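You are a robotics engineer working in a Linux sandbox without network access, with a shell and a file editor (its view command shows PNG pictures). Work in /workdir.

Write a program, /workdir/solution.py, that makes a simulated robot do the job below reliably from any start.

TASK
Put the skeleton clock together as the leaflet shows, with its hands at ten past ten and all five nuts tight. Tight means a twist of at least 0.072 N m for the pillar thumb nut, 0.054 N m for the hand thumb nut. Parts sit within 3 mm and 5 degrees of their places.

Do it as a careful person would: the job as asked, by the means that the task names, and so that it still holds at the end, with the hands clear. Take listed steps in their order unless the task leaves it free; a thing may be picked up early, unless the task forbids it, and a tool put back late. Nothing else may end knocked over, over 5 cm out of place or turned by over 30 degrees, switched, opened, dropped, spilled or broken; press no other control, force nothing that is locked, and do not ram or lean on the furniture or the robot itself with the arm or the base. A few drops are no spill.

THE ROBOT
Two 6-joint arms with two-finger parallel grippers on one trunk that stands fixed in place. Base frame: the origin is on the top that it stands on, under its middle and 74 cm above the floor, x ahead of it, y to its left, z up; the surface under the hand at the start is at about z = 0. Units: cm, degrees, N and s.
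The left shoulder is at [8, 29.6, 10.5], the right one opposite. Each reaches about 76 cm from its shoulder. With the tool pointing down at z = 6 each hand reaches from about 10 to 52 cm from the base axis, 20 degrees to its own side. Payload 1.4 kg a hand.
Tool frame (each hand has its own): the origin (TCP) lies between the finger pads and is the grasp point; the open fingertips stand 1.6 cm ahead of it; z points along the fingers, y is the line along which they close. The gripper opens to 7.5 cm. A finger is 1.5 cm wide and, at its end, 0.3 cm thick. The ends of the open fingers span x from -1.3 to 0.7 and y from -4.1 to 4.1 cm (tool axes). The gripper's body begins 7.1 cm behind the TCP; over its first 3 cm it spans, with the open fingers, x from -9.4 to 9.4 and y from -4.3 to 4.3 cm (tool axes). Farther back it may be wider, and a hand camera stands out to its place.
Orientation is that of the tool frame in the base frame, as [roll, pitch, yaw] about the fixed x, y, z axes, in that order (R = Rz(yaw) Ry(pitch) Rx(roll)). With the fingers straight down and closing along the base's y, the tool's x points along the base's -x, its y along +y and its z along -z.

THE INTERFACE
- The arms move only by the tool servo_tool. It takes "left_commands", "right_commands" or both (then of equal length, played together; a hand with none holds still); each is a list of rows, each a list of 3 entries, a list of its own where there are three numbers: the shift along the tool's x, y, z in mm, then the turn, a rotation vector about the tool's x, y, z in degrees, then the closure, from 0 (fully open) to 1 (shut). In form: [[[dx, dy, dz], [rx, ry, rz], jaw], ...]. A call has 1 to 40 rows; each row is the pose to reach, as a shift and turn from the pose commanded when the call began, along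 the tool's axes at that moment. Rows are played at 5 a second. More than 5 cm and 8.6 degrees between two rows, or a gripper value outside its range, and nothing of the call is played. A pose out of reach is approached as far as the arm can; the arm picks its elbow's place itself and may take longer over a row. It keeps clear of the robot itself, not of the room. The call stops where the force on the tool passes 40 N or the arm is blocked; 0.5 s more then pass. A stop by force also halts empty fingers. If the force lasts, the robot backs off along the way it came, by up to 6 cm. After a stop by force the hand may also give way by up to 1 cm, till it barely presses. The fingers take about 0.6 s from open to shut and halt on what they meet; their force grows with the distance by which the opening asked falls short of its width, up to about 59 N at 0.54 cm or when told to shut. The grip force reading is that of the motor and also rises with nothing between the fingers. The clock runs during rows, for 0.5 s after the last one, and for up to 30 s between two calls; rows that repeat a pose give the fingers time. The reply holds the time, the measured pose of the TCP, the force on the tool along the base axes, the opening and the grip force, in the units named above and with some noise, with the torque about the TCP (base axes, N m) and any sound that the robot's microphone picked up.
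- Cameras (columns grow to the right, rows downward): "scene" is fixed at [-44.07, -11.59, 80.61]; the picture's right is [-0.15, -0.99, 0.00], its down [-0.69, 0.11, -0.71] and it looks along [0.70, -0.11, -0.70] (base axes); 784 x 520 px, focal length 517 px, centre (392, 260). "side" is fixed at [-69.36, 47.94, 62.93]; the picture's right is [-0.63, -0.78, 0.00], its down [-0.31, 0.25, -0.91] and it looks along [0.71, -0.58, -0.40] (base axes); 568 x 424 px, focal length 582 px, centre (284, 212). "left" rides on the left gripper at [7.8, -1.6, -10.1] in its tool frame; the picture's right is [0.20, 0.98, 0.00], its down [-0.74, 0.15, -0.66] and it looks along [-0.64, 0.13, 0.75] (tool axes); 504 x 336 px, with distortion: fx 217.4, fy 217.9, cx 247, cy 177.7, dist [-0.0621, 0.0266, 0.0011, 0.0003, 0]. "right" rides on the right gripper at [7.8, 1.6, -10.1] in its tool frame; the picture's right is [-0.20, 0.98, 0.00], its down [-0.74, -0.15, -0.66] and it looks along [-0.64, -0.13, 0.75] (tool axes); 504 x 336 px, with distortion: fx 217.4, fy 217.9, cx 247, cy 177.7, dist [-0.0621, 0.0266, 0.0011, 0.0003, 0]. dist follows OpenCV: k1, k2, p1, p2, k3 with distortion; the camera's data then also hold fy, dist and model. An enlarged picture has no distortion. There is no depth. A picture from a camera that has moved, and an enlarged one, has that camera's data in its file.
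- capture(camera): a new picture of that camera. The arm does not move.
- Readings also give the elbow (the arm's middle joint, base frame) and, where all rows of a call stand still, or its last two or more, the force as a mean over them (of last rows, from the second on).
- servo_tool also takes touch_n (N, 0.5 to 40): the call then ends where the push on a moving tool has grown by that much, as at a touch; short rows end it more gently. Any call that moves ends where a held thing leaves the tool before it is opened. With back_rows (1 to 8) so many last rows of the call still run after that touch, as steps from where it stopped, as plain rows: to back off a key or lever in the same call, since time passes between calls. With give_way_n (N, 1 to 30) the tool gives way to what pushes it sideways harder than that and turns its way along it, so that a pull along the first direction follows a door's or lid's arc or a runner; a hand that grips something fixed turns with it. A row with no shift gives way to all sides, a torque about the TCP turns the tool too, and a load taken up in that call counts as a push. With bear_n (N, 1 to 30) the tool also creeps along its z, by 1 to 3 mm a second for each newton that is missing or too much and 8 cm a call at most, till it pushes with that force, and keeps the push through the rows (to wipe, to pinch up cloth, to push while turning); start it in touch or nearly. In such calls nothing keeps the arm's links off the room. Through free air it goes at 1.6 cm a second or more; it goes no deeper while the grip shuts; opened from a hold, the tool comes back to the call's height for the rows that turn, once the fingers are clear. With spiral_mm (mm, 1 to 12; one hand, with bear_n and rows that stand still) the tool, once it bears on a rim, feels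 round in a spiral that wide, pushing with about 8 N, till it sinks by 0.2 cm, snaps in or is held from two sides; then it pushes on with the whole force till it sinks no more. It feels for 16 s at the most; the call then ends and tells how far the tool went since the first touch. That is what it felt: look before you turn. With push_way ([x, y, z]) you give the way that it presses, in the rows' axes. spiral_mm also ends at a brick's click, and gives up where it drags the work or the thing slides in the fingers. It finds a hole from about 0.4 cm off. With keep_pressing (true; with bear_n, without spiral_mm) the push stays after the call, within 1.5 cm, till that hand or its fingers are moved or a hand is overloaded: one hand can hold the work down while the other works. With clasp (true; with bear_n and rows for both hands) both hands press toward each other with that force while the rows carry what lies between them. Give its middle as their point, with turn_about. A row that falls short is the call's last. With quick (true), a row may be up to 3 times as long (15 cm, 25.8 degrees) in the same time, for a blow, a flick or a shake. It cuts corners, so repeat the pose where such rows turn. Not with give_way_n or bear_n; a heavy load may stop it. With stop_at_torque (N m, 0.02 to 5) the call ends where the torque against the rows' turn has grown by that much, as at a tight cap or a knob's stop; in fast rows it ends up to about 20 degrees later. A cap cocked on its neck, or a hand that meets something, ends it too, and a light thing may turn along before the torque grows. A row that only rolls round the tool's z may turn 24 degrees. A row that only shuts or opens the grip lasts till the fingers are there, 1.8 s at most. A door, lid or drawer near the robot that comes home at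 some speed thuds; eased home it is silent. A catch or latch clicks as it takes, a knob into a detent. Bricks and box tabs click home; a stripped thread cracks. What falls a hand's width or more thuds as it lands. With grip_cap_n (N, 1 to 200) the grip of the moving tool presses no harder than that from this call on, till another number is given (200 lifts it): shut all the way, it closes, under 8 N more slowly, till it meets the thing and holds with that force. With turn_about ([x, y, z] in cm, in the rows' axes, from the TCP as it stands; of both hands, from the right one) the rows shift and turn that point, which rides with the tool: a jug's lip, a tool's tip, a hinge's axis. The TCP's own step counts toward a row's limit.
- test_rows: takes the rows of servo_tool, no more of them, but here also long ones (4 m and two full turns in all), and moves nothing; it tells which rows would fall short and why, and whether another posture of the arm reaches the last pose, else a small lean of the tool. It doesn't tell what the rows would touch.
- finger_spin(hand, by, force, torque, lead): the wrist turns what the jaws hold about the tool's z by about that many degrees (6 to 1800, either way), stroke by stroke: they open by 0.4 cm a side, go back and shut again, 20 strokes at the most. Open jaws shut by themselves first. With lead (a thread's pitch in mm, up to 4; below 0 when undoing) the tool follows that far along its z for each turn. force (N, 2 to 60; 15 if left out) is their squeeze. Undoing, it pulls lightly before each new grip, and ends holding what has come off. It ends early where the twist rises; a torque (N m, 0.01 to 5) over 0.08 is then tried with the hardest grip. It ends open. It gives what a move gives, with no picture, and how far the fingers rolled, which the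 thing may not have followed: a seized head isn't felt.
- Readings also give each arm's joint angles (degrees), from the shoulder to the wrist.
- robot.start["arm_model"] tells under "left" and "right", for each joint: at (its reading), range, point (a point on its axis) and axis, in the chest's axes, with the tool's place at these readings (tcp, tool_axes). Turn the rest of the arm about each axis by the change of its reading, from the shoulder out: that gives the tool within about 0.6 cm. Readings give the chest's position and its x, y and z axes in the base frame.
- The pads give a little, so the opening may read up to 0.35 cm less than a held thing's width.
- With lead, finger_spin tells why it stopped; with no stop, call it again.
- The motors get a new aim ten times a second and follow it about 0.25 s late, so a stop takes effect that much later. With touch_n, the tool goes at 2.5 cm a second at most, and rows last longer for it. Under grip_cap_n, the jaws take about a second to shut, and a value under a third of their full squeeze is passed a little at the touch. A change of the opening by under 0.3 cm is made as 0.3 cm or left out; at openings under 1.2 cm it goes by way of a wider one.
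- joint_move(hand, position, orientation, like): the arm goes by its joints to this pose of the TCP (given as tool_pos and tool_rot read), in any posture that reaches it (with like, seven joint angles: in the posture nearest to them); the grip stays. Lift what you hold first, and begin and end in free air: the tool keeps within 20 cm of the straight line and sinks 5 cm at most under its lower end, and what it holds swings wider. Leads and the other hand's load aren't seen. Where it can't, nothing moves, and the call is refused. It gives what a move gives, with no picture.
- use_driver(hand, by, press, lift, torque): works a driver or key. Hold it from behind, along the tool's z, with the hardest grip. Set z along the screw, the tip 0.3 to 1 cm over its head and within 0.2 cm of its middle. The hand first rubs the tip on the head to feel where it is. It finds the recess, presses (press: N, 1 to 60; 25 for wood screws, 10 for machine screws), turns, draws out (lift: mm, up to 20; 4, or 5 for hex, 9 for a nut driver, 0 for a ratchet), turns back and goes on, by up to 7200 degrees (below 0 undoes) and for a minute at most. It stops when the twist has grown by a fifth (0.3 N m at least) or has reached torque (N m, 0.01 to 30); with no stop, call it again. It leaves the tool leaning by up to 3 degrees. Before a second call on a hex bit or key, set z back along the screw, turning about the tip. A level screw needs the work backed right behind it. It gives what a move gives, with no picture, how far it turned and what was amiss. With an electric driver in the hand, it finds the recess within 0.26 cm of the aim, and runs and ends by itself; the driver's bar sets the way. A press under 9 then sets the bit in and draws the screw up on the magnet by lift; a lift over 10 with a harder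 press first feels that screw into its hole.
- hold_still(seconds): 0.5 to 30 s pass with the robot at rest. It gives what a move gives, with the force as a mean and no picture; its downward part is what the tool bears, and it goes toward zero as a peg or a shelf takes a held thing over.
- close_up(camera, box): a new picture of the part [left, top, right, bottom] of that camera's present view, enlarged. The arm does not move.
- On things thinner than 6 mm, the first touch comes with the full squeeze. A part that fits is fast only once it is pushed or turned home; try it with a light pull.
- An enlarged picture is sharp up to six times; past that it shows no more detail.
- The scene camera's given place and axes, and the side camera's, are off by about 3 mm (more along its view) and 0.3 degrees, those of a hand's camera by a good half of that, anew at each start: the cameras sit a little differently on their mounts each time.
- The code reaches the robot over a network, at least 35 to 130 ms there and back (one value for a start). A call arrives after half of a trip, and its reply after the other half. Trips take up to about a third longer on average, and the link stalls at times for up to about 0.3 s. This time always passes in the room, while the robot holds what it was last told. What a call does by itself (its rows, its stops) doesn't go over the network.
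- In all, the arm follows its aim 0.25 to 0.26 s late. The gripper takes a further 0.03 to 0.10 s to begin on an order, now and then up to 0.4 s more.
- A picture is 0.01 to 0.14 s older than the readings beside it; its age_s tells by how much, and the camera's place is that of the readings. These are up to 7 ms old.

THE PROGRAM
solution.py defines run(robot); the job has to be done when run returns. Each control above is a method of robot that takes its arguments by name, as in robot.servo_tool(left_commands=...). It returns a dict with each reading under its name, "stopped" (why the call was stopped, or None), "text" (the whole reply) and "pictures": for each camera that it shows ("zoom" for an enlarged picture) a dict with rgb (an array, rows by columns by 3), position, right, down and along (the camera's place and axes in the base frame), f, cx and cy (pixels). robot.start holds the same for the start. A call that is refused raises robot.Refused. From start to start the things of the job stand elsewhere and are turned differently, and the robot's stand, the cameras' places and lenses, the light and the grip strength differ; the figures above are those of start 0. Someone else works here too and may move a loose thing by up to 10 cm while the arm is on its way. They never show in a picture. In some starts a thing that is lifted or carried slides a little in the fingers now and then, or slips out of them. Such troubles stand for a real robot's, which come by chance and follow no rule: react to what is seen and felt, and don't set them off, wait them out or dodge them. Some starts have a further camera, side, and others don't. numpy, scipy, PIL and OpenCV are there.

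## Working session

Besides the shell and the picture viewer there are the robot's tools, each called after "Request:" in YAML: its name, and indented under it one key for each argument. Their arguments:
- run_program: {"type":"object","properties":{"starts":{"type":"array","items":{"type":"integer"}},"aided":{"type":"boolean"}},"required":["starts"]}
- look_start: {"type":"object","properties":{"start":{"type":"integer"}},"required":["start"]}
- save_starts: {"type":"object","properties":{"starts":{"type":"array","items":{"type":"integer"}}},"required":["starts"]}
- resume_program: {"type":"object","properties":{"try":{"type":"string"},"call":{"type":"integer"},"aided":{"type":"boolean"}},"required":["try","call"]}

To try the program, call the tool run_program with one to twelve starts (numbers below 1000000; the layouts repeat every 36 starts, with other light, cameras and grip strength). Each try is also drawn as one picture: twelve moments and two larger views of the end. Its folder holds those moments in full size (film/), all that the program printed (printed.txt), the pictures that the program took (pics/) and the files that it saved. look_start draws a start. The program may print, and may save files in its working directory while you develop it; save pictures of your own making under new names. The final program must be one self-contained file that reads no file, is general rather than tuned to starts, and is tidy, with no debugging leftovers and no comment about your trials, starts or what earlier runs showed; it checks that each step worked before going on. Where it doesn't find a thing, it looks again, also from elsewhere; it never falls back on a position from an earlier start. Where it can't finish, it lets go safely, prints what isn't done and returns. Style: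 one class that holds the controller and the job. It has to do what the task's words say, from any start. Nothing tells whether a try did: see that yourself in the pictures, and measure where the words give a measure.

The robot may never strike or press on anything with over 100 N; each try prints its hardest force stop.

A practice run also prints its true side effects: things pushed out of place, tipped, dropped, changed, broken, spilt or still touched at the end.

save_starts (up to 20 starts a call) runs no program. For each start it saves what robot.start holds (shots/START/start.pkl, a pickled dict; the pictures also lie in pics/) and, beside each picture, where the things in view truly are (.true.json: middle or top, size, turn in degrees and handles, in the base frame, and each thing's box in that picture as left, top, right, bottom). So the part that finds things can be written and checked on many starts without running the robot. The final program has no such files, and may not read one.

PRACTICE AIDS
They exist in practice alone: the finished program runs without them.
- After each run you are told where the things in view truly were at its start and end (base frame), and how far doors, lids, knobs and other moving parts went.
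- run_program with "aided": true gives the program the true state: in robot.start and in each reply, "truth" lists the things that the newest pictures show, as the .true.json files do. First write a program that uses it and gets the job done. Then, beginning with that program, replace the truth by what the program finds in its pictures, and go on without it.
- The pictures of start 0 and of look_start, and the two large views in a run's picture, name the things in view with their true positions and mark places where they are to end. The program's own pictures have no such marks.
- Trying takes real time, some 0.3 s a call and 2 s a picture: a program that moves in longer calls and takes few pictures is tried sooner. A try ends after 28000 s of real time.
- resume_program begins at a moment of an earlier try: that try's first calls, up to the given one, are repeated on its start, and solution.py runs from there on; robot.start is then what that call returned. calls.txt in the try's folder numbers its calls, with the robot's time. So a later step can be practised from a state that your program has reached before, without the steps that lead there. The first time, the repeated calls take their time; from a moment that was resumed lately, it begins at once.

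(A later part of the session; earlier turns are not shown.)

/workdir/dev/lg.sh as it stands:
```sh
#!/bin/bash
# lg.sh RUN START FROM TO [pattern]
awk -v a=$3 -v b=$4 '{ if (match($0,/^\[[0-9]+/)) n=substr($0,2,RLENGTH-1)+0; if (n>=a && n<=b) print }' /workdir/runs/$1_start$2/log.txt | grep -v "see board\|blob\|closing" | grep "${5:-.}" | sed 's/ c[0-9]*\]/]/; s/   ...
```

Request:
run_program:
  starts: [36,52,60,49,68,37,64,65,66,67,70,46]

```text
start 36: the program ran to its end; ended at 2360 s after 1253 calls; force stops 0; side effects: none; picture: runs/042_start36/film.png
truly, at the start (base frame, cm): clock backboard middle [35.7, -25.7, 6.3], turned -41.0 degrees; mainspring barrel middle [25.8, -7.1, 2.4], turned -145.0 degrees; large clock wheel middle [-0.1, -15.2, 1.8], turned 16.0 degrees; copper clock wheel middle [-7.3, -8.5, 1.9], turned -47.0 degrees; escape wheel middle [24.2, -40.3, 2.2], turned -174.0 degrees; clock anchor middle [40.8, -12.2, 2.2], turned -20.0 degrees; clock front plate middle [46.1, -41.5, 1.2], turned -49.0 degrees; cannon pinion middle [18.2, 0.6, 2.4], turned -7.0 degrees; minute wheel middle [22.4, 8.0, 0.7], turned 151.0 degrees; hour wheel middle [36.6, -3.7, 1.1], turned 110.0 degrees; clock dial middle [38.2, -58.6, 1.3], turned -166.0 degrees; hour hand middle [68.3, -47.9, 0.4], turned -175.0 degrees; minute hand middle [74.3, -27.3, 0.4], turned -1.0 degrees; pillar thumb nut middle [53.7, -35.0, 0.5], turned 143.0 degrees; pillar thumb nut middle [53.5, -27.2, 0.5], turned 26.0 degrees; pillar thumb nut middle [61.0, -41.2, 0.5], turned 29.0 degrees
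truly, at the end (base frame, cm): clock backboard middle [35.9, -25.5, 6.3], turned -41.0 degrees; mainspring barrel middle [32.9, -24.0, 4.0], turned 145.0 degrees; large clock wheel middle [36.0, -25.5, 4.4], turned -55.0 degrees; copper clock wheel middle [38.9, -26.3, 4.5], turned 60.0 degrees; escape wheel middle [38.7, -23.6, 4.8], turned -94.0 degrees; clock anchor middle [37.2, -22.2, 4.8], turned -39.0 degrees; clock front plate middle [35.9, -25.5, 8.3], turned -40.0 degrees; cannon pinion middle [35.9, -25.5, 9.7], turned -76.0 degrees; minute wheel middle [36.5, -27.8, 9.0], turned 74.0 degrees; hour wheel middle [35.9, -25.4, 9.8], turned 129.0 degrees; clock dial middle [35.9, -25.5, 8.7], turned -40.0 degrees; hour hand middle [35.6, -24.0, 10.5], turned 14.0 degrees; minute hand middle [38.3, -25.9, 11.2], turned -98.0 degrees; pillar thumb nut middle [37.9, -32.7, 7.8], turned 120.0 degrees; pillar thumb nut middle [28.5, -24.7, 7.8], turned -34.0 degrees; pillar thumb nut middle [42.5, -25.6, 7.8], turned 0.0 degrees
missing []
The clock is put together, with its nuts tight.
done

start 52: the program ran to its end; ended at 1774 s after 1155 calls; force stops 0; side effects: none; picture: runs/042_start52/film.png
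truly, at the start (base frame, cm): clock backboard middle [39.0, 2.5, 6.3], turned -86.0 degrees; mainspring barrel middle [21.3, 26.4, 2.1], turned -119.0 degrees; large clock wheel middle [28.2, 48.4, 1.8], turned 0.0 degrees; copper clock wheel middle [22.3, 1.6, 1.9], turned -17.0 degrees; escape wheel middle [43.1, 28.9, 3.2], turned 107.0 degrees; clock anchor middle [12.2, 0.0, 2.2], turned -93.0 degrees; clock front plate middle [31.1, -17.8, 1.2], turned -82.0 degrees; cannon pinion middle [56.8, 25.0, 1.4], turned 19.0 degrees; minute wheel middle [32.2, 16.1, 1.7], turned -91.0 degrees; hour wheel middle [47.8, 16.6, 1.1], turned -109.0 degrees; clock dial middle [29.3, -34.0, 1.3], turned -105.0 degrees; hour hand middle [54.8, -41.8, 0.4], turned 116.0 degrees; minute hand middle [31.9, -45.6, 0.4], turned 83.0 degrees; pillar thumb nut middle [42.7, -17.8, 0.5], turned -130.0 degrees; pillar thumb nut middle [43.5, -13.3, 0.5], turned 32.0 degrees; pillar thumb nut middle [39.5, -27.6, 0.5], turned 161.0 degrees
truly, at the end (base frame, cm): clock backboard middle [41.6, 2.5, 6.3], turned -70.0 degrees; mainspring barrel middle [39.7, 5.2, 4.0], turned -52.0 degrees; large clock wheel middle [41.6, 2.5, 4.4], turned -70.0 degrees; copper clock wheel middle [43.7, 0.4, 4.5], turned -19.0 degrees; escape wheel middle [45.0, 2.8, 4.8], turned 113.0 degrees; clock anchor middle [44.3, 4.7, 4.8], turned -70.0 degrees; clock front plate middle [41.5, 2.5, 8.3], turned -70.0 degrees; cannon pinion middle [56.8, 25.0, 1.4], turned 19.0 degrees; minute wheel middle [32.2, 16.1, 1.7], turned -91.0 degrees; hour wheel middle [47.8, 16.6, 1.1], turned -109.0 degrees; clock dial middle [29.3, -34.0, 1.3], turned -105.0 degrees; hour hand middle [54.8, -41.8, 0.4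], turned 116.0 degrees; minute hand middle [31.9, -45.6, 0.4], turned 83.0 degrees; pillar thumb nut middle [39.7, -4.8, 7.8], turned -115.0 degrees; pillar thumb nut middle [43.5, -13.3, 0.5], turned 32.0 degrees; pillar thumb nut middle [47.2, -0.8, 8.1], turned 135.0 degrees
missing []
Stopped: the pillar nut 3 does not get tight.
Not done: pillar nut 3, pillar nut 4, minute wheel, cannon pinion, hour wheel, dial, hour hand, minute hand, hand nut.
done

start 60: the program ran to its end; ended at 2392 s after 2037 calls; force stops 0; side effects: none; picture: runs/042_start60/film.png
truly, at the start (base frame, cm): clock backboard middle [29.8, 18.2, 6.3], turned 102.0 degrees; mainspring barrel middle [15.3, 30.4, 1.9], turned -155.0 degrees; large clock wheel middle [33.4, 59.6, 1.8], turned -80.0 degrees; copper clock wheel middle [11.1, 53.4, 1.9], turned 174.0 degrees; escape wheel middle [43.3, 38.1, 2.2], turned -87.0 degrees; clock anchor middle [46.6, 45.9, 2.2], turned 29.0 degrees; clock front plate middle [12.0, -1.3, 1.2], turned 90.0 degrees; cannon pinion middle [3.5, 43.1, 1.4], turned 157.0 degrees; minute wheel middle [32.2, 33.3, 1.7], turned 82.0 degrees; hour wheel middle [38.9, 51.7, 2.1], turned 162.0 degrees; clock dial middle [21.8, -33.4, 1.3], turned -147.0 degrees; hour hand middle [23.1, -13.4, 0.4], turned -52.0 degrees; minute hand middle [52.1, -28.1, 0.4], turned -136.0 degrees; pillar thumb nut middle [37.9, 5.1, 0.5], turned -65.0 degrees; pillar thumb nut middle [29.8, 3.8, 0.5], turned -5.0 degrees; pillar thumb nut middle [30.1, -16.6, 0.5], turned 114.0 degrees
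truly, at the end (base frame, cm): clock backboard middle [29.9, 18.2, 6.3], turned 102.0 degrees; mainspring barrel middle [31.3, 15.3, 4.0], turned -92.0 degrees; large clock wheel middle [29.9, 18.2, 4.4], turned -156.0 degrees; copper clock wheel middle [28.0, 20.6, 4.5], turned 52.0 degrees; escape wheel middle [26.4, 18.4, 4.8], turned -2.0 degrees; clock anchor middle [26.9, 16.4, 4.8], turned 104.0 degrees; clock front plate middle [29.8, 18.2, 8.3], turned 102.0 degrees; cannon pinion middle [3.5, 43.1, 1.4], turned 157.0 degrees; minute wheel middle [30.8, 20.4, 9.0], turned 73.0 degrees; hour wheel middle [38.9, 51.7, 2.1], turned 162.0 degrees; clock dial middle [21.8, -33.4, 1.3], turned -147.0 degrees; minute hand middle [52.1, -28.1, 0.4], turned -136.0 degrees; pillar thumb nut middle [24.7, 22.2, 7.8], turned -64.0 degrees; pillar thumb nut middle [32.7, 25.2, 7.8], turned 123.0 degrees; pillar thumb nut middle [35.3, 13.0, 7.8], turned 116.0 degrees; hand thumb nut middle [48.6, -18.3, 0.5], turned -38.0 degrees
missing []
Stopped: the arm was stopped on its way down.
Not done: cannon pinion, hour wheel, dial, hour hand, minute hand, hand nut.
done

start 49: the program ran to its end; ended at 2564 s after 1401 calls; force stops 0; side effects: none; picture: runs/042_start49/film.png
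truly, at the start (base frame, cm): clock backboard middle [34.6, -7.3, 6.3], turned -141.0 degrees; mainspring barrel middle [13.8, -11.5, 1.4], turned -109.0 degrees; large clock wheel middle [13.6, 16.9, 1.8], turned 147.0 degrees; copper clock wheel middle [55.0, 20.2, 1.9], turned -46.0 degrees; escape wheel middle [49.6, -9.2, 2.2], turned 85.0 degrees; clock anchor middle [47.1, 10.9, 2.2], turned 154.0 degrees; clock front plate middle [25.7, -31.1, 1.2], turned 94.0 degrees; cannon pinion middle [48.7, -2.5, 1.4], turned -110.0 degrees; minute wheel middle [37.2, 32.9, 0.7], turned -5.0 degrees; hour wheel middle [35.6, 19.1, 2.1], turned 21.0 degrees; clock dial middle [19.5, -48.4, 1.3], turned -88.0 degrees; hour hand middle [35.8, -48.5, 0.4], turned 4.0 degrees; minute hand middle [56.5, -45.6, 0.4], turned 49.0 degrees; pillar thumb nut middle [43.3, -26.7, 0.5], turned 169.0 degrees; pillar thumb nut middle [40.8, -21.4, 0.5], turned -29.0 degrees; pillar thumb nut middle [40.0, -30.9, 0.5], turned 6.0 degrees
truly, at the end (base frame, cm): clock backboard middle [34.6, -7.3, 6.3], turned -142.0 degrees; mainspring barrel middle [36.6, -4.7, 4.0], turned -128.0 degrees; large clock wheel middle [34.6, -7.3, 4.4], turned 96.0 degrees; copper clock wheel middle [33.3, -10.0, 4.5], turned -83.0 degrees; escape wheel middle [35.9, -10.4, 4.8], turned 79.0 degrees; clock anchor middle [37.5, -9.2, 4.8], turned -142.0 degrees; clock front plate middle [34.5, -7.3, 8.3], turned -142.0 degrees; cannon pinion middle [34.6, -7.3, 9.7], turned -117.0 degrees; minute wheel middle [32.1, -7.4, 9.0], turned -18.0 degrees; hour wheel middle [34.6, -7.3, 9.8], turned 3.0 degrees; clock dial middle [34.5, -7.3, 8.7], turned -142.0 degrees; hour hand middle [36.0, -7.2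, 10.5], turned -87.0 degrees; minute hand middle [33.6, -9.5, 11.3], turned 157.0 degrees; pillar thumb nut middle [41.1, -7.5, 7.8], turned -157.0 degrees; pillar thumb nut middle [36.9, -0.2, 7.8], turned -9.0 degrees; pillar thumb nut middle [33.2, -13.7, 7.8], turned 5.0 degrees
missing []
The clock is put together, with its nuts tight.
done

start 68: the program ran to its end; ended at 2362 s after 1290 calls; force stops 0; side effects: none; picture: runs/042_start68/film.png
truly, at the start (base frame, cm): clock backboard middle [37.6, -26.2, 6.3], turned 11.0 degrees; mainspring barrel middle [37.6, 3.5, 2.4], turned 104.0 degrees; large clock wheel middle [14.2, -24.3, 1.8], turned -5.0 degrees; copper clock wheel middle [29.8, -5.6, 2.9], turned -93.0 degrees; escape wheel middle [37.6, -4.5, 3.2], turned -63.0 degrees; clock anchor middle [12.2, -8.6, 2.2], turned -8.0 degrees; clock front plate middle [25.4, -44.6, 1.2], turned -99.0 degrees; cannon pinion middle [51.5, -12.2, 1.4], turned 52.0 degrees; minute wheel middle [12.1, 9.3, 0.7], turned 5.0 degrees; hour wheel middle [33.2, 14.2, 1.1], turned 63.0 degrees; clock dial middle [10.2, -61.4, 1.3], turned -75.0 degrees; pillar thumb nut middle [48.3, -37.9, 0.5], turned -33.0 degrees; pillar thumb nut middle [43.4, -51.9, 0.5], turned -82.0 degrees; pillar thumb nut middle [47.5, -41.9, 0.5], turned -59.0 degrees; pillar thumb nut middle [44.0, -45.6, 0.5], turned -85.0 degrees; hand thumb nut middle [38.2, -56.3, 0.5], turned -97.0 degrees
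truly, at the end (base frame, cm): clock backboard middle [37.7, -26.1, 6.3], turned 11.0 degrees; mainspring barrel middle [34.7, -27.6, 4.0], turned 86.0 degrees; large clock wheel middle [37.7, -26.2, 4.4], turned 127.0 degrees; copper clock wheel middle [40.1, -24.3, 4.5], turned -127.0 degrees; escape wheel middle [37.9, -22.7, 4.8], turned -55.0 degrees; clock anchor middle [35.9, -23.1, 4.8], turned 11.0 degrees; clock front plate middle [37.7, -26.1, 8.3], turned 11.0 degrees; minute wheel middle [39.8, -27.1, 9.0], turned -89.0 degrees; hour wheel middle [37.6, -26.1, 9.8], turned 1.0 degrees; clock dial middle [37.7, -26.1, 8.7], turned 11.0 degrees; hour hand middle [36.2, -25.5, 10.5], turned 66.0 degrees; minute hand middle [39.4, -24.5, 11.3], turned -48.0 degrees; pillar thumb nut middle [32.0, -23.0, 7.8], turned -18.0 degrees; pillar thumb nut middle [44.6, -29.1, 7.8], turned -77.0 degrees; pillar thumb nut middle [41.8, -21.1, 7.8], turned -50.0 degrees; pillar thumb nut middle [32.4, -31.5, 7.8], turned -80.0 degrees
missing []
The clock is put together, with its nuts tight.
done

start 37: the program ran to its end; ended at 2427 s after 1265 calls; force stops 0; side effects: none; picture: runs/042_start37/film.png
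truly, at the start (base frame, cm): clock backboard middle [30.6, 20.7, 6.3], turned -88.0 degrees; mainspring barrel middle [12.5, 55.7, 1.4], turned 75.0 degrees; large clock wheel middle [39.0, 43.6, 2.8], turned -12.0 degrees; copper clock wheel middle [16.2, 28.7, 1.9], turned 94.0 degrees; escape wheel middle [41.9, 10.3, 2.2], turned -70.0 degrees; clock anchor middle [45.8, 59.9, 2.2], turned -48.0 degrees; clock front plate middle [15.6, 11.8, 1.2], turned -86.0 degrees; cannon pinion middle [46.4, 41.8, 1.4], turned 91.0 degrees; minute wheel middle [17.4, 22.9, 0.7], turned 72.0 degrees; hour wheel middle [50.9, 51.8, 1.1], turned 140.0 degrees; clock dial middle [13.2, -4.7, 1.3], turned 179.0 degrees; hour hand middle [50.8, -15.7, 0.4], turned -7.0 degrees; minute hand middle [23.2, -16.0, 0.4], turned -10.0 degrees; pillar thumb nut middle [44.9, 15.7, 0.5], turned 151.0 degrees; pillar thumb nut middle [26.7, -3.7, 0.5], turned 135.0 degrees; pillar thumb nut middle [44.4, 3.4, 0.5], turned 75.0 degrees
truly, at the end (base frame, cm): clock backboard middle [30.4, 20.7, 6.3], turned -88.0 degrees; mainspring barrel middle [29.5, 23.9, 4.0], turned -67.0 degrees; large clock wheel middle [30.5, 20.7, 4.4], turned -53.0 degrees; copper clock wheel middle [31.8, 18.0, 4.5], turned 10.0 degrees; escape wheel middle [33.8, 19.9, 4.8], turned -53.0 degrees; clock anchor middle [33.7, 22.0, 4.8], turned -88.0 degrees; clock front plate middle [30.5, 20.7, 8.3], turned -88.0 degrees; cannon pinion middle [30.5, 20.7, 9.7], turned 40.0 degrees; minute wheel middle [29.1, 18.7, 9.0], turned 59.0 degrees; hour wheel middle [30.4, 20.7, 9.8], turned 119.0 degrees; clock dial middle [30.4, 20.8, 8.7], turned -88.0 degrees; hour hand middle [31.3, 22.0, 10.5], turned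 -34.0 degrees; minute hand middle [31.6, 18.7, 11.4], turned -149.0 degrees; pillar thumb nut middle [34.8, 15.8, 7.8], turned 97.0 degrees; pillar thumb nut middle [26.0, 26.7, 7.8], turned 168.0 degrees; pillar thumb nut middle [34.4, 25.8, 7.8], turned 74.0 degrees
missing []
The clock is put together, with its nuts tight.
done

start 64: the program ran to its end; ended at 2266 s after 1153 calls; force stops 0; side effects: none; picture: runs/042_start64/film.png
truly, at the start (base frame, cm): clock backboard middle [23.0, -13.7, 6.3], turned 98.0 degrees; mainspring barrel middle [-0.8, 10.2, 1.4], turned -122.0 degrees; large clock wheel middle [7.7, -7.9, 1.8], turned 149.0 degrees; copper clock wheel middle [43.5, 8.3, 1.9], turned -71.0 degrees; escape wheel middle [38.9, -18.9, 2.2], turned 12.0 degrees; clock anchor middle [34.6, 30.2, 2.2], turned 135.0 degrees; clock front plate middle [21.4, -33.6, 1.2], turned -82.0 degrees; cannon pinion middle [35.5, -12.6, 1.4], turned -130.0 degrees; minute wheel middle [40.8, -11.6, 0.7], turned -169.0 degrees; hour wheel middle [32.4, 12.1, 2.1], turned 16.0 degrees; clock dial middle [19.8, -63.7, 1.3], turned -29.0 degrees; hour hand middle [37.0, -50.5, 0.4], turned -120.0 degrees; minute hand middle [50.8, -53.4, 0.4], turned -165.0 degrees; pillar thumb nut middle [30.0, -39.0, 0.5], turned 124.0 degrees; pillar thumb nut middle [30.2, -27.3, 0.5], turned 119.0 degrees; pillar thumb nut middle [43.4, -31.2, 0.5], turned 13.0 degrees
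truly, at the end (base frame, cm): clock backboard middle [23.0, -13.6, 6.3], turned 98.0 degrees; mainspring barrel middle [24.2, -16.7, 4.0], turned 171.0 degrees; large clock wheel middle [23.0, -13.6, 4.4], turned 110.0 degrees; copper clock wheel middle [21.3, -11.1, 4.5], turned -107.0 degrees; escape wheel middle [19.6, -13.2, 4.8], turned -10.0 degrees; clock anchor middle [19.8, -15.2, 4.8], turned 98.0 degrees; clock front plate middle [23.0, -13.6, 8.3], turned 98.0 degrees; cannon pinion middle [23.0, -13.6, 9.7], turned -138.0 degrees; minute wheel middle [24.0, -11.5, 9.0], turned -150.0 degrees; hour wheel middle [22.9, -13.6, 9.8], turned 9.0 degrees; clock dial middle [22.9, -13.6, 8.7], turned 98.0 degrees; hour hand middle [22.3, -15.0, 10.5], turned 153.0 degrees; minute hand middle [21.5, -11.7, 11.3], turned 38.0 degrees; pillar thumb nut middle [19.5, -19.1, 7.8], turned 94.0 degrees; pillar thumb nut middle [18.1, -9.2, 7.8], turned 77.0 degrees; pillar thumb nut middle [26.3, -6.9, 7.8], turned 81.0 degrees
missing []
The clock is put together, with its nuts tight.
done

start 65: the program ran to its end; ended at 3562 s after 2184 calls; force stops 0; side effects: none; picture: runs/042_start65/film.png
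truly, at the start (base frame, cm): clock backboard middle [23.6, 0.8, 6.3], turned -87.0 degrees; mainspring barrel middle [28.9, 42.1, 1.4], turned 93.0 degrees; large clock wheel middle [44.9, 16.7, 2.8], turned -33.0 degrees; copper clock wheel middle [40.5, -7.2, 1.9], turned 45.0 degrees; escape wheel middle [36.0, 38.7, 2.2], turned -107.0 degrees; clock anchor middle [43.6, 6.8, 2.2], turned 34.0 degrees; clock front plate middle [23.4, -20.2, 1.2], turned -47.0 degrees; cannon pinion middle [25.4, 29.0, 1.4], turned -176.0 degrees; minute wheel middle [24.0, 14.1, 0.7], turned -111.0 degrees; hour wheel middle [33.0, 28.5, 2.1], turned -143.0 degrees; clock dial middle [27.1, -38.0, 1.3], turned -27.0 degrees; hour hand middle [53.4, -33.6, 0.4], turned -149.0 degrees; minute hand middle [52.8, -48.0, 0.4], turned -148.0 degrees; pillar thumb nut middle [47.5, -12.1, 0.5], turned 33.0 degrees; pillar thumb nut middle [36.3, 0.6, 0.5], turned -166.0 degrees; pillar thumb nut middle [44.3, -19.0, 0.5], turned -35.0 degrees
truly, at the end (base frame, cm): clock backboard middle [24.4, 2.5, 6.3], turned -73.0 degrees; mainspring barrel middle [22.8, 5.3, 4.0], turned 5.0 degrees; large clock wheel middle [24.5, 2.4, 4.4], turned -64.0 degrees; copper clock wheel middle [26.5, 0.3, 4.5], turned 67.0 degrees; escape wheel middle [27.9, 2.6, 4.8], turned -114.0 degrees; clock anchor middle [27.2, 4.6, 4.8], turned -73.0 degrees; clock front plate middle [24.4, 2.4, 8.3], turned -73.0 degrees; cannon pinion middle [24.5, 2.5, 9.7], turned 102.0 degrees; minute wheel middle [23.7, 0.2, 9.0], turned -98.0 degrees; hour wheel middle [24.5, 2.5, 9.8], turned -172.0 degrees; clock dial middle [24.4, 2.5, 8.7], turned -73.0 degrees; hour hand middle [25.1, 3.9, 10.5], turned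 -20.0 degrees; minute hand middle [26.3, 0.9, 11.4], turned -131.0 degrees; pillar thumb nut middle [29.9, -1.1, 7.8], turned 44.0 degrees; pillar thumb nut middle [18.6, 7.2, 7.8], turned 146.0 degrees; pillar thumb nut middle [22.2, -4.7, 7.8], turned 13.0 degrees
missing []
Stopped: the hand nut does not get tight.
Not done: hand nut.
done

start 66: the program ran to its end; ended at 2661 s after 1455 calls; force stops 0; side effects: none; picture: runs/042_start66/film.png
truly, at the start (base frame, cm): clock backboard middle [33.3, 13.6, 6.3], turned -88.0 degrees; mainspring barrel middle [45.0, 38.0, 2.2], turned -91.0 degrees; large clock wheel middle [15.1, 21.7, 1.8], turned -27.0 degrees; copper clock wheel middle [34.5, -6.4, 1.9], turned 24.0 degrees; escape wheel middle [46.6, 16.5, 2.2], turned 60.0 degrees; clock anchor middle [32.0, 56.8, 2.2], turned -123.0 degrees; clock front plate middle [16.1, -6.3, 1.2], turned 136.0 degrees; cannon pinion middle [49.9, 24.3, 1.4], turned -8.0 degrees; minute wheel middle [19.4, 45.0, 0.7], turned -132.0 degrees; hour wheel middle [43.9, 47.1, 2.1], turned -106.0 degrees; clock dial middle [21.7, -27.8, 1.3], turned 98.0 degrees; hour hand middle [45.5, -25.0, 0.4], turned 132.0 degrees; minute hand middle [56.5, -30.8, 0.4], turned -143.0 degrees; pillar thumb nut middle [29.2, 0.8, 0.5], turned 173.0 degrees; pillar thumb nut middle [42.1, -2.4, 0.5], turned -88.0 degrees; pillar thumb nut middle [34.0, -17.1, 0.5], turned 96.0 degrees
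truly, at the end (base frame, cm): clock backboard middle [33.5, 13.5, 6.3], turned -89.0 degrees; mainspring barrel middle [32.6, 16.7, 4.0], turned -164.0 degrees; large clock wheel middle [33.5, 13.5, 4.4], turned -25.0 degrees; copper clock wheel middle [34.9, 10.9, 4.5], turned 26.0 degrees; escape wheel middle [36.9, 12.7, 4.8], turned 61.0 degrees; clock anchor middle [36.8, 14.8, 4.8], turned -88.0 degrees; clock front plate middle [33.5, 13.5, 8.3], turned -88.0 degrees; cannon pinion middle [33.5, 13.6, 9.7], turned -32.0 degrees; minute wheel middle [32.2, 11.5, 9.0], turned -138.0 degrees; hour wheel middle [33.5, 13.6, 9.8], turned -119.0 degrees; clock dial middle [33.6, 13.5, 8.7], turned -89.0 degrees; hour hand middle [34.3, 14.9, 10.5], turned -33.0 degrees; minute hand middle [34.7, 11.5, 11.2], turned -149.0 degrees; pillar thumb nut middle [29.1, 19.6, 7.8], turned 163.0 degrees; pillar thumb nut middle [37.6, 18.6, 7.8], turned 109.0 degrees; hand thumb nut middle [33.5, 13.5, 12.4], turned 172.0 degrees
missing []
The clock is put together, with its nuts tight.
done

start 67: the program ran to its end; ended at 2390 s after 1550 calls; force stops 0; side effects: none; picture: runs/042_start67/film.png
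truly, at the start (base frame, cm): clock backboard middle [27.1, -6.7, 6.3], turned -79.0 degrees; mainspring barrel middle [44.0, 11.5, 2.4], turned 96.0 degrees; large clock wheel middle [50.1, 23.6, 1.8], turned -63.0 degrees; copper clock wheel middle [36.9, 18.8, 2.9], turned -54.0 degrees; escape wheel middle [37.7, 12.3, 3.2], turned 125.0 degrees; clock anchor middle [46.7, -4.4, 2.2], turned -105.0 degrees; clock front plate middle [28.1, -28.0, 1.2], turned -106.0 degrees; cannon pinion middle [6.9, 18.1, 1.4], turned 124.0 degrees; minute wheel middle [39.6, 25.9, 1.7], turned 72.0 degrees; hour wheel middle [16.7, 22.3, 1.1], turned -110.0 degrees; clock dial middle [26.2, -45.8, 1.3], turned 3.0 degrees; hour hand middle [37.2, -42.2, 0.4], turned -46.0 degrees; minute hand middle [32.3, -57.7, 0.4], turned -129.0 degrees; pillar thumb nut middle [47.4, -14.3, 0.5], turned 48.0 degrees; pillar thumb nut middle [44.2, -27.6, 0.5], turned 90.0 degrees; pillar thumb nut middle [39.5, -27.3, 0.5], turned 91.0 degrees
truly, at the end (base frame, cm): clock backboard middle [27.2, -6.6, 6.3], turned -78.0 degrees; mainspring barrel middle [25.7, -3.6, 4.0], turned 63.0 degrees; large clock wheel middle [27.2, -6.6, 4.4], turned -113.0 degrees; copper clock wheel middle [29.1, -9.0, 4.5], turned -71.0 degrees; escape wheel middle [30.6, -6.8, 4.8], turned 123.0 degrees; clock anchor middle [30.1, -4.7, 4.8], turned -78.0 degrees; clock front plate middle [27.1, -6.6, 8.3], turned -78.0 degrees; cannon pinion middle [27.1, -6.6, 9.7], turned 48.0 degrees; minute wheel middle [26.1, -8.8, 9.0], turned -7.0 degrees; hour wheel middle [27.1, -6.6, 9.8], turned -144.0 degrees; clock dial middle [27.1, -6.5, 8.7], turned -78.0 degrees; hour hand middle [27.6, -5.2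, 10.5], turned -23.0 degrees; minute hand middle [28.7, -8.3, 11.2], turned -138.0 degrees; pillar thumb nut middle [32.3, -10.6, 7.8], turned 38.0 degrees; pillar thumb nut middle [24.4, -13.5, 7.8], turned 108.0 degrees; hand thumb nut middle [27.2, -6.6, 12.4], turned -72.0 degrees
missing []
The clock is put together, with its nuts tight.
done

start 70: the program ran to its end; ended at 2366 s after 1203 calls; force stops 0; side effects: none; picture: runs/042_start70/film.png
truly, at the start (base frame, cm): clock backboard middle [31.4, -9.6, 6.3], turned -93.0 degrees; mainspring barrel middle [42.3, 21.3, 2.4], turned -77.0 degrees; large clock wheel middle [11.2, -5.5, 1.8], turned -26.0 degrees; copper clock wheel middle [11.8, -14.2, 1.9], turned -145.0 degrees; escape wheel middle [23.9, 8.9, 3.2], turned 60.0 degrees; clock anchor middle [42.5, -25.2, 2.2], turned -112.0 degrees; clock front plate middle [19.6, -29.4, 1.2], turned 169.0 degrees; cannon pinion middle [49.9, 10.5, 1.4], turned -22.0 degrees; minute wheel middle [39.9, 11.1, 1.7], turned 54.0 degrees; hour wheel middle [12.1, 9.8, 1.1], turned 143.0 degrees; clock dial middle [16.6, -49.6, 1.3], turned -42.0 degrees; hour hand middle [47.0, -51.2, 0.4], turned -82.0 degrees; minute hand middle [35.1, -44.6, 0.4], turned -13.0 degrees; pillar thumb nut middle [44.0, -18.6, 0.5], turned -162.0 degrees; pillar thumb nut middle [47.1, -14.4, 0.5], turned -102.0 degrees; pillar thumb nut middle [38.0, -21.4, 0.5], turned -90.0 degrees
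truly, at the end (base frame, cm): clock backboard middle [31.4, -9.5, 6.3], turned -93.0 degrees; mainspring barrel middle [30.8, -6.2, 4.0], turned -139.0 degrees; large clock wheel middle [31.4, -9.6, 4.4], turned 2.0 degrees; copper clock wheel middle [32.6, -12.3, 4.5], turned 137.0 degrees; escape wheel middle [34.7, -10.6, 4.8], turned 13.0 degrees; clock anchor middle [34.8, -8.5, 4.8], turned -93.0 degrees; clock front plate middle [31.4, -9.6, 8.3], turned -93.0 degrees; cannon pinion middle [31.4, -9.5, 9.7], turned -45.0 degrees; minute wheel middle [29.9, -11.4, 9.0], turned 47.0 degrees; hour wheel middle [31.4, -9.5, 9.8], turned 95.0 degrees; clock dial middle [31.4, -9.5, 8.7], turned -93.0 degrees; hour hand middle [32.3, -8.4, 10.5], turned -37.0 degrees; minute hand middle [32.5, -11.6, 11.2], turned -154.0 degrees; pillar thumb nut middle [26.9, -15.5, 7.8], turned -163.0 degrees; pillar thumb nut middle [35.9, -4.7, 7.8], turned -111.0 degrees; pillar thumb nut middle [27.5, -3.1, 7.8], turned -30.0 degrees
missing []
The clock is put together, with its nuts tight.
done

start 46: the program ran to its end; ended at 2515 s after 1269 calls; force stops 0; side effects: none; picture: runs/042_start46/film.png
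truly, at the start (base frame, cm): clock backboard middle [29.4, -16.4, 6.3], turned -79.0 degrees; mainspring barrel middle [29.9, 24.5, 1.4], turned -52.0 degrees; large clock wheel middle [14.1, 21.0, 1.8], turned -42.0 degrees; copper clock wheel middle [15.1, -21.8, 1.9], turned -66.0 degrees; escape wheel middle [11.1, -2.5, 2.2], turned 63.0 degrees; clock anchor middle [41.9, 13.7, 3.2], turned 103.0 degrees; clock front plate middle [29.5, -37.6, 1.2], turned -70.0 degrees; cannon pinion middle [14.9, 14.8, 1.4], turned -132.0 degrees; minute wheel middle [37.2, 6.5, 1.7], turned -94.0 degrees; hour wheel middle [42.8, -8.4, 1.1], turned -102.0 degrees; clock dial middle [13.8, -56.4, 1.3], turned 168.0 degrees; hour hand middle [41.0, -49.7, 0.4], turned 6.0 degrees; minute hand middle [58.5, -56.2, 0.4], turned -4.0 degrees; pillar thumb nut middle [39.1, -29.5, 0.5], turned 171.0 degrees; pillar thumb nut middle [44.8, -32.4, 0.5], turned -62.0 degrees; pillar thumb nut middle [43.3, -37.2, 0.5], turned -47.0 degrees
truly, at the end (base frame, cm): clock backboard middle [29.4, -16.4, 6.3], turned -80.0 degrees; mainspring barrel middle [28.0, -13.4, 4.0], turned -102.0 degrees; large clock wheel middle [29.4, -16.3, 4.4], turned -133.0 degrees; copper clock wheel middle [31.2, -18.8, 4.5], turned -71.0 degrees; escape wheel middle [32.9, -16.6, 4.8], turned -2.0 degrees; clock anchor middle [32.4, -14.6, 4.8], turned -79.0 degrees; clock front plate middle [29.4, -16.3, 8.3], turned -80.0 degrees; cannon pinion middle [29.4, -16.4, 9.7], turned -180.0 degrees; minute wheel middle [28.3, -18.5, 9.0], turned -69.0 degrees; hour wheel middle [29.4, -16.3, 9.8], turned -122.0 degrees; clock dial middle [29.4, -16.3, 8.7], turned -80.0 degrees; hour hand middle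 [29.9, -14.9, 10.5], turned -24.0 degrees; minute hand middle [30.9, -18.2, 11.3], turned -142.0 degrees; pillar thumb nut middle [24.2, -11.0, 7.8], turned -166.0 degrees; pillar thumb nut middle [26.4, -23.2, 7.8], turned -81.0 degrees; pillar thumb nut middle [32.7, -10.7, 7.8], turned 6.0 degrees
missing []
The clock is put together, with its nuts tight.
done
```

```bash
cd /workdir; for s in 36 52 60 49 68 37 64 65 66 67 70 46; do echo "== $s $(stat -c '%y' runs/042_start$s/log.txt | cut -c12-19)"; grep -E "TIPPED|TROUBLE" runs/042_start$s/log.txt | cut -c1-110 | head -22; done
```

```text
== 36 23:39:45
[586 t1061 c80] TROUBLE the backboard is not where it was
[591 t1070 c81] TROUBLE in recover the pillar nut 3 slipped out of the fingers
[964 t1834 c111] TROUBLE the dial slipped out of the fingers
== 52 23:15:06
[163 t208 c54] TIPPED barrel [22.65 26.35  0.95] 15.64
[168 t229 c55] TIPPED barrel [22.14 26.19  0.83] 16.24
[179 t250 c57] TROUBLE the barrel slipped out of the fingers
[246 t308 c70] TIPPED barrel [21.96 26.03  0.64] 14.14
[251 t322 c70] TIPPED barrel [22.12 25.74  0.82] 14.38
[700 t820 c100] TROUBLE the pillar nut 1 does not go onto its pin
[1017 t1558 c122] TROUBLE the pillar nut 3 did not stay on its stud
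[1037 t1587 c123] TROUBLE the pillar nut 3 does not get tight
[1052 t1611 c124] TROUBLE the pillar nut 3 does not get tight
[1067 t1635 c125] TROUBLE the pillar nut 3 does not get tight
[1083 t1660 c125] TROUBLE the pillar nut 3 does not get tight
[1120 t1718 c127] TROUBLE the pillar nut 3 does not get tight
[1129 t1732 c128] TROUBLE no room to turn the pillar nut 3
[1145 t1755 c128] TROUBLE the pillar nut 3 does not get tight
== 60 23:44:29
[463 t548 c205] TIPPED barrel [14.76 30.89  0.49] 12.31
[469 t591 c205] TIPPED barrel [14.9  31.65  0.69] 12.7
[623 t828 c223] TROUBLE the escape wheel slipped out of the fingers
[634 t836 c225] TIPPED escape wheel [46.58 45.56  0.54] 73.53
[638 t845 c227] TIPPED escape wheel [46.94 45.67  0.75] 74.03
[861 t1309 c251] TROUBLE the pillar nut 2 is not where it was
[1227 t2195 c276] TROUBLE the minute wheel slipped out of the fingers
[1273 t2248 c283] TROUBLE the arm was stopped on its way down
[1460 t2274 c288] TROUBLE the arm was stopped on its way down
[1543 t2299 c292] TROUBLE the arm was stopped on its way down
[1732 t2331 c296] TROUBLE the arm was stopped on its way down
[1923 t2360 c302] TROUBLE the arm was stopped on its way down
[2030 t2381 c306] TROUBLE the arm was stopped on its way down
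== 49 23:46:38
[940 t1879 c125] TROUBLE the dial is not where it was
[1208 t2176 c144] TROUBLE the minute hand does not go onto its pin
== 68 23:40:57
[211 t283 c60] TROUBLE the arm was stopped on its way down
[645 t1082 c90] TROUBLE the pillar nut 2 does not get tight
== 37 23:42:09
== 64 23:38:19
== 65 00:07:22
[255 t353 c55] TROUBLE the anchor is not where it was
[269 t363 c59] TIPPED anchor [51.43 -1.49  0.54] 88.87
[273 t372 c59] TIPPED anchor [51.78 -1.17  0.64] 88.99
[293 t409 c64] TIPPED anchor [12.04 -8.2   0.55] 88.79
[313 t456 c71] TROUBLE the anchor is not where it was
[394 t541 c88] TIPPED anchor [ 48.54 -30.38   0.64] 88.66
[398 t552 c90] TIPPED anchor [ 48.6  -30.37   0.7 ] 88.89
[418 t595 c97] TROUBLE the anchor is not where it was
[435 t614 c104] TIPPED anchor [11.46  5.79  0.59] 88.54
[439 t629 c104] TIPPED anchor [11.63  5.68  0.66] 88.78
[458 t668 c111] TIPPED anchor [ 28.36 -10.36   0.6 ] 88.63
[478 t716 c120] TIPPED anchor [12.06  0.55  0.49] 88.24
[498 t760 c127] TIPPED anchor [12.61  8.11  0.62] 88.89
[828 t1425 c160] TROUBLE no room to turn the pillar nut 2
[901 t1614 c163] TROUBLE the pillar nut 2 does not get tight
[1223 t2371 c187] TROUBLE the minute wheel does not go onto its pin
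[1248 t2414 c191] TROUBLE the fingers do not get to the minute wheel
[1311 t2449 c194] TROUBLE the fingers do not get to the minute wheel
[1345 t2486 c200] TROUBLE the fingers do not get to the minute wheel
[1441 t2575 c206] TROUBLE the fingers do not get to the cannon pinion
[1477 t2605 c209] TROUBLE the fingers do not get to the cannon pinion
[1528 t2685 c218] TROUBLE the fingers do not get to the cannon pinion
== 66 23:44:19
[163 t206 c61] TIPPED barrel [44.99 38.29  0.59] 17.93
[168 t219 c61] TIPPED barrel [44.86 38.5   0.79] 18.72
[455 t625 c86] TROUBLE the backboard is not where it was
[624 t977 c100] TROUBLE the pillar nut 2 does not get tight
[759 t1285 c108] TROUBLE the pillar nut 3 does not get tight
[773 t1310 c108] TROUBLE the pillar nut 3 does not get tight
[1169 t2104 c136] TROUBLE the dial does not go onto its pin
== 67 23:39:02
[869 t1672 c101] TROUBLE the arm was stopped on its way down
[936 t1703 c103] TROUBLE the arm was stopped on its way down
[1001 t1735 c107] TROUBLE the arm was stopped on its way down
[1067 t1764 c109] TROUBLE the arm was stopped on its way down
[1159 t1792 c110] TROUBLE the arm was stopped on its way down
== 70 23:39:54
[326 t450 c70] TROUBLE the front plate slipped out of the fingers
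== 46 23:41:14
[1052 t2075 c121] TROUBLE the minute hand is not where it was
```

```bash
cd /workdir && W=175 dev/lg.sh 042 52 700 1146 | grep -E "span|stroke|TROUBLE|plan|RESULT" | cut -c1-165 | awk 'NR<=200' | sed 's/  */ /g' | head -90
```

```text
[700 t820] TROUBLE the pillar nut 1 does not go onto its pin
[711 t838] plan pillar nut 1 1.6 left True [35.27 8.04 7.4 ] 16.0 [-38.85 0.12 37.51 -53.31 -2.32 -6.09] [-37.78 11.35 8.06 -32.62 -9.29 -32.43]
[739 t881] RESULT pillar nut 1 [-0.01 -0. 0.5 0.07 -0.09 -0. ]
[739 t881] span left [ 0. 525. 290.]
[748 t906] stroke 0.45 0 False 0.0 234.78 0.94 [-0.04, -0.02, 0.01] [1.0, -0.6, -0.1] 1.44 [-0.05 -0.09 -0.19]
[756 t929] stroke 0.4 0 False -0.14 234.36 1.45 [-0.13, 0.01, 0.06] [1.0, -1.7, 1.5] 1.47 [ 0.01 -0.07 -0.43]
[763 t950] stroke 0.35 0 False -0.14 234.62 1.01 [0.04, 0.07, 0.01] [0.9, -1.7, 0.8] 1.5 [ 0.07 -0.11 -0.32]
[770 t971] stroke 0.3 0 False -0.14 234.78 0.8 [0.03, 0.06, 0.07] [0.7, -0.6, 1.0] 1.4 [ 0.12 -0.11 -0.31]
[777 t992] stroke 0.22 0 False -0.14 234.6 1.03 [-0.12, -0.05, 0.0] [0.2, 0.4, 1.0] 1.4 [ 0.14 -0.1 -0.25]
[784 t1015] stroke 0.18 0 False -0.14 234.65 0.93 [-0.05, 0.07, 0.03] [1.1, -2.3, 0.6] 1.4 [ 0.16 -0.11 -0.25]
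[791 t1036] stroke 0.12 0 False -0.14 234.51 1.12 [-0.02, 0.09, 0.07] [2.1, -1.7, 0.2] 1.4 [ 0.14 -0.08 -0.26]
[799 t1062] stroke 0.11 0 False -0.28 234.28 1.05 [-0.08, -0.05, 0.02] [1.8, -0.1, -0.4] 1.4 [ 0.29 -0.11 -0.2 ]
[806 t1085] stroke 0.01 0 False -0.28 234.48 1.08 [-0.03, -0.06, 0.02] [0.7, -1.1, 1.4] 1.4 [ 0.23 -0.06 -0.37]
[813 t1105] stroke 0.0 1 False -0.28 131.16 0.1 [-0.02, 0.05, -0.03] [0.0, -0.8, 0.3] 1.4 [ 0.1 0.03 -0.3 ]
[820 t1114] stroke -0.03 2 True -0.28 1.44 0.07 [0.0, 0.07, 0.02] [0.4, 0.1, 0.0] 1.4 [-0.04 0.13 -0.16]
[825 t1118] plan pillar nut 2 1.6 right True [36.17 -4.36 7.4 ] 16.0 [ 18.46 19.05 16.59 -50.87 -0.9 -4.12] [ 42.94 18.3 0.09 -33.82 1.92 4.6 ]
[855 t1160] RESULT pillar nut 2 [ 0.01 -0. 0.53 0.56 -0.69 -0. ]
[855 t1160] span right [ 0. 250. 15.]
[865 t1186] stroke 0.5 0 False 0.16 234.27 0.96 [-0.04, -0.07, 0.04] [1.5, 0.1, 1.8] 1.4 [-0.46 -0.09 -0.04]
[872 t1208] stroke 0.42 0 False 0.16 234.5 0.56 [-0.05, 0.02, 0.06] [3.5, 1.2, 0.7] 1.4 [-0.33 -0.07 0.05]
[879 t1231] stroke 0.37 0 False 0.16 234.25 0.82 [-0.05, -0.12, 0.01] [1.5, 0.7, 0.8] 1.4 [-0.34 -0.11 -0.02]
[886 t1255] stroke 0.31 0 False 0.16 234.33 0.69 [-0.09, 0.03, 0.08] [1.9, 0.7, 1.8] 1.4 [-0.26 -0.12 -0.09]
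[893 t1277] stroke 0.25 0 False 0.16 234.54 0.46 [-0.05, 0.03, 0.03] [2.5, 0.0, 0.2] 1.4 [-0.31 -0.11 0. ]
[900 t1300] stroke 0.2 0 False 0.16 234.08 1.02 [-0.09, 0.05, 0.04] [1.8, 0.9, 1.6] 1.4 [-0.32 -0.15 -0. ]
[908 t1325] stroke 0.15 0 False -0.06 234.45 0.53 [-0.03, 0.09, 0.04] [2.1, 1.9, 1.6] 1.4 [-0.23 -0.12 -0.08]
[915 t1350] stroke 0.14 0 False -0.06 234.12 0.93 [-0.03, 0.02, 0.04] [2.6, 0.3, 1.1] 1.4 [-0.26 -0.09 -0.04]
[922 t1374] stroke 0.07 0 False -0.06 234.1 0.87 [-0.1, -0.01, 0.03] [1.6, 1.7, 1.5] 1.4 [-0.17 -0.09 -0.11]
[929 t1394] stroke 0.05 1 False -0.06 158.54 0.22 [-0.1, -0.05, 0.05] [0.4, 0.1, 0.0] 1.4 [-0.2 -0.02 -0.07]
[935 t1410] stroke -0.01 1 True -0.06 38.6 1.91 [0.08, -0.12, 0.22] [-2.0, -4.8, 0.0] 1.4 [ 0.32 0.09 -0.12]
[942 t1428] stroke 0.01 0 False -0.06 232.49 2.61 [-0.07, -0.13, 0.28] [0.9, 1.5, 0.4] 1.44 [-0.07 -0.02 -0.2 ]
[950 t1441] stroke -0.04 1 False -0.24 3.09 0.14 [-0.02, -0.08, 0.02] [-0.7, -0.1, 0.4] 1.4 [ 0.32 0.13 -0.26]
[957 t1447] stroke -0.02 2 True -0.24 2.73 0.02 [0.03, 0.04, -0.02] [0.0, 0.5, -0.4] 1.4 [ 0.26 0.11 -0.14]
[962 t1452] plan pillar nut 3 1.6 right True [44.43 -2.61 7.4 ] 16.0 [ 4.02 9.83 28.21 -53.22 -1.19 -4.61] [ 37.29 36.54 -26.61 -25.14 3.3 9.53]
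[991 t1492] RESULT pillar nut 3 [ 0.01 -0.01 0.47 0.46 -0.71 -0. ]
[991 t1492] span right [ 12. 575. 395.]
[1000 t1516] stroke 0.39 0 False -0.28 179.38 0.84 [-0.09, 0.04, 0.04] [-2.5, -1.9, 1.0] 1.4 [-0.44 0.06 -0.14]
[1006 t1532] stroke 0.34 0 False -0.28 179.13 1.23 [-0.1, 0.06, 0.03] [-3.4, -3.0, -0.7] 1.4 [-0.65 0.1 -0.42]
[1013 t1551] stroke 0.32 0 False -0.44 179.42 1.02 [-0.18, 0.14, 0.02] [-0.2, -0.7, -0.3] 1.4 [-0.69 0.57 -0.44]
[1017 t1558] TROUBLE the pillar nut 3 did not stay on its stud
[1025 t1569] RESULT pillar nut 3 [-0. -0.02 0.4 0.07 -0.28 0. ]
[1025 t1569] span right [ 12. 200. 45.]
[1036 t1586] stroke 0.29 0 False -0.48 -0.92 -0.23 [-0.03, -0.01, 0.03] [-1.2, -0.5, -1.7] 0.0 [-1.45 -0.77 -0.28]
[1037 t1587] TROUBLE the pillar nut 3 does not get tight
[1041 t1592] span right [ 12. 195. 45.]
[1051 t1610] stroke 0.33 0 False 0.16 -1.18 -0.27 [-0.01, 0.0, 0.0] [0.9, 0.7, 0.0] 0.0 [-1.37 -2.46 -0.49]
[1052 t1611] TROUBLE the pillar nut 3 does not get tight
[1056 t1616] span right [ 12. 195. 45.]
[1066 t1634] stroke 0.21 0 False -0.7 -1.97 -0.17 [0.01, 0.02, 0.01] [-0.6, -0.5, -0.2] 0.0 [-1.58 -1.89 -1.25]
[1067 t1635] TROUBLE the pillar nut 3 does not get tight
[1071 t1640] span right [ 12. 190. 50.]
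[1082 t1659] stroke 0.29 0 False -0.7 -0.97 -0.27 [-0.02, 0.04, -0.01] [2.1, 1.2, 2.5] 0.0 [-0.9 -2.11 -2.67]
[1083 t1660] TROUBLE the pillar nut 3 does not get tight
[1087 t1665] span right [ 12. 185. 50.]
[1100 t1686] stroke 0.28 1 False -0.45 4.61 0.23 [-0.04, 0.04, 0.14] [2.2, 1.2, 0.7] 1.36 [-1.01 -0.2 0.33]
[1108 t1699] stroke 0.26 1 True -0.5 38.75 1.11 [0.05, -0.03, 0.09] [0.0, -0.1, 0.1] 1.4 [-0.89 -0.4 -0.37]
[1114 t1709] stroke 0.36 0 False -0.5 134.62 0.86 [-0.07, 0.0, 0.04] [-0.5, -1.4, 1.2] 1.4 [-0.94 0.42 -0.49]
[1119 t1717] stroke 0.35 0 False -0.5 0.48 -0.25 [0.06, -0.05, -0.04] [-3.0, -1.9, -1.6] 0.0 [-1.84 -1.6 -1.01]
[1120 t1718] TROUBLE the pillar nut 3 does not get tight
[1124 t1724] span right [ 20. 195. 40.]
[1129 t1732] TROUBLE no room to turn the pillar nut 3
[1133 t1737] span right [ 20. 185. 40.]
[1144 t1754] stroke 0.24 0 False -0.49 -1.39 -0.27 [0.02, -0.01, 0.01] [-2.0, -1.2, -0.8] 0.0 [-1.79 -1.9 -0.48]
[1145 t1755] TROUBLE the pillar nut 3 does not get tight
```

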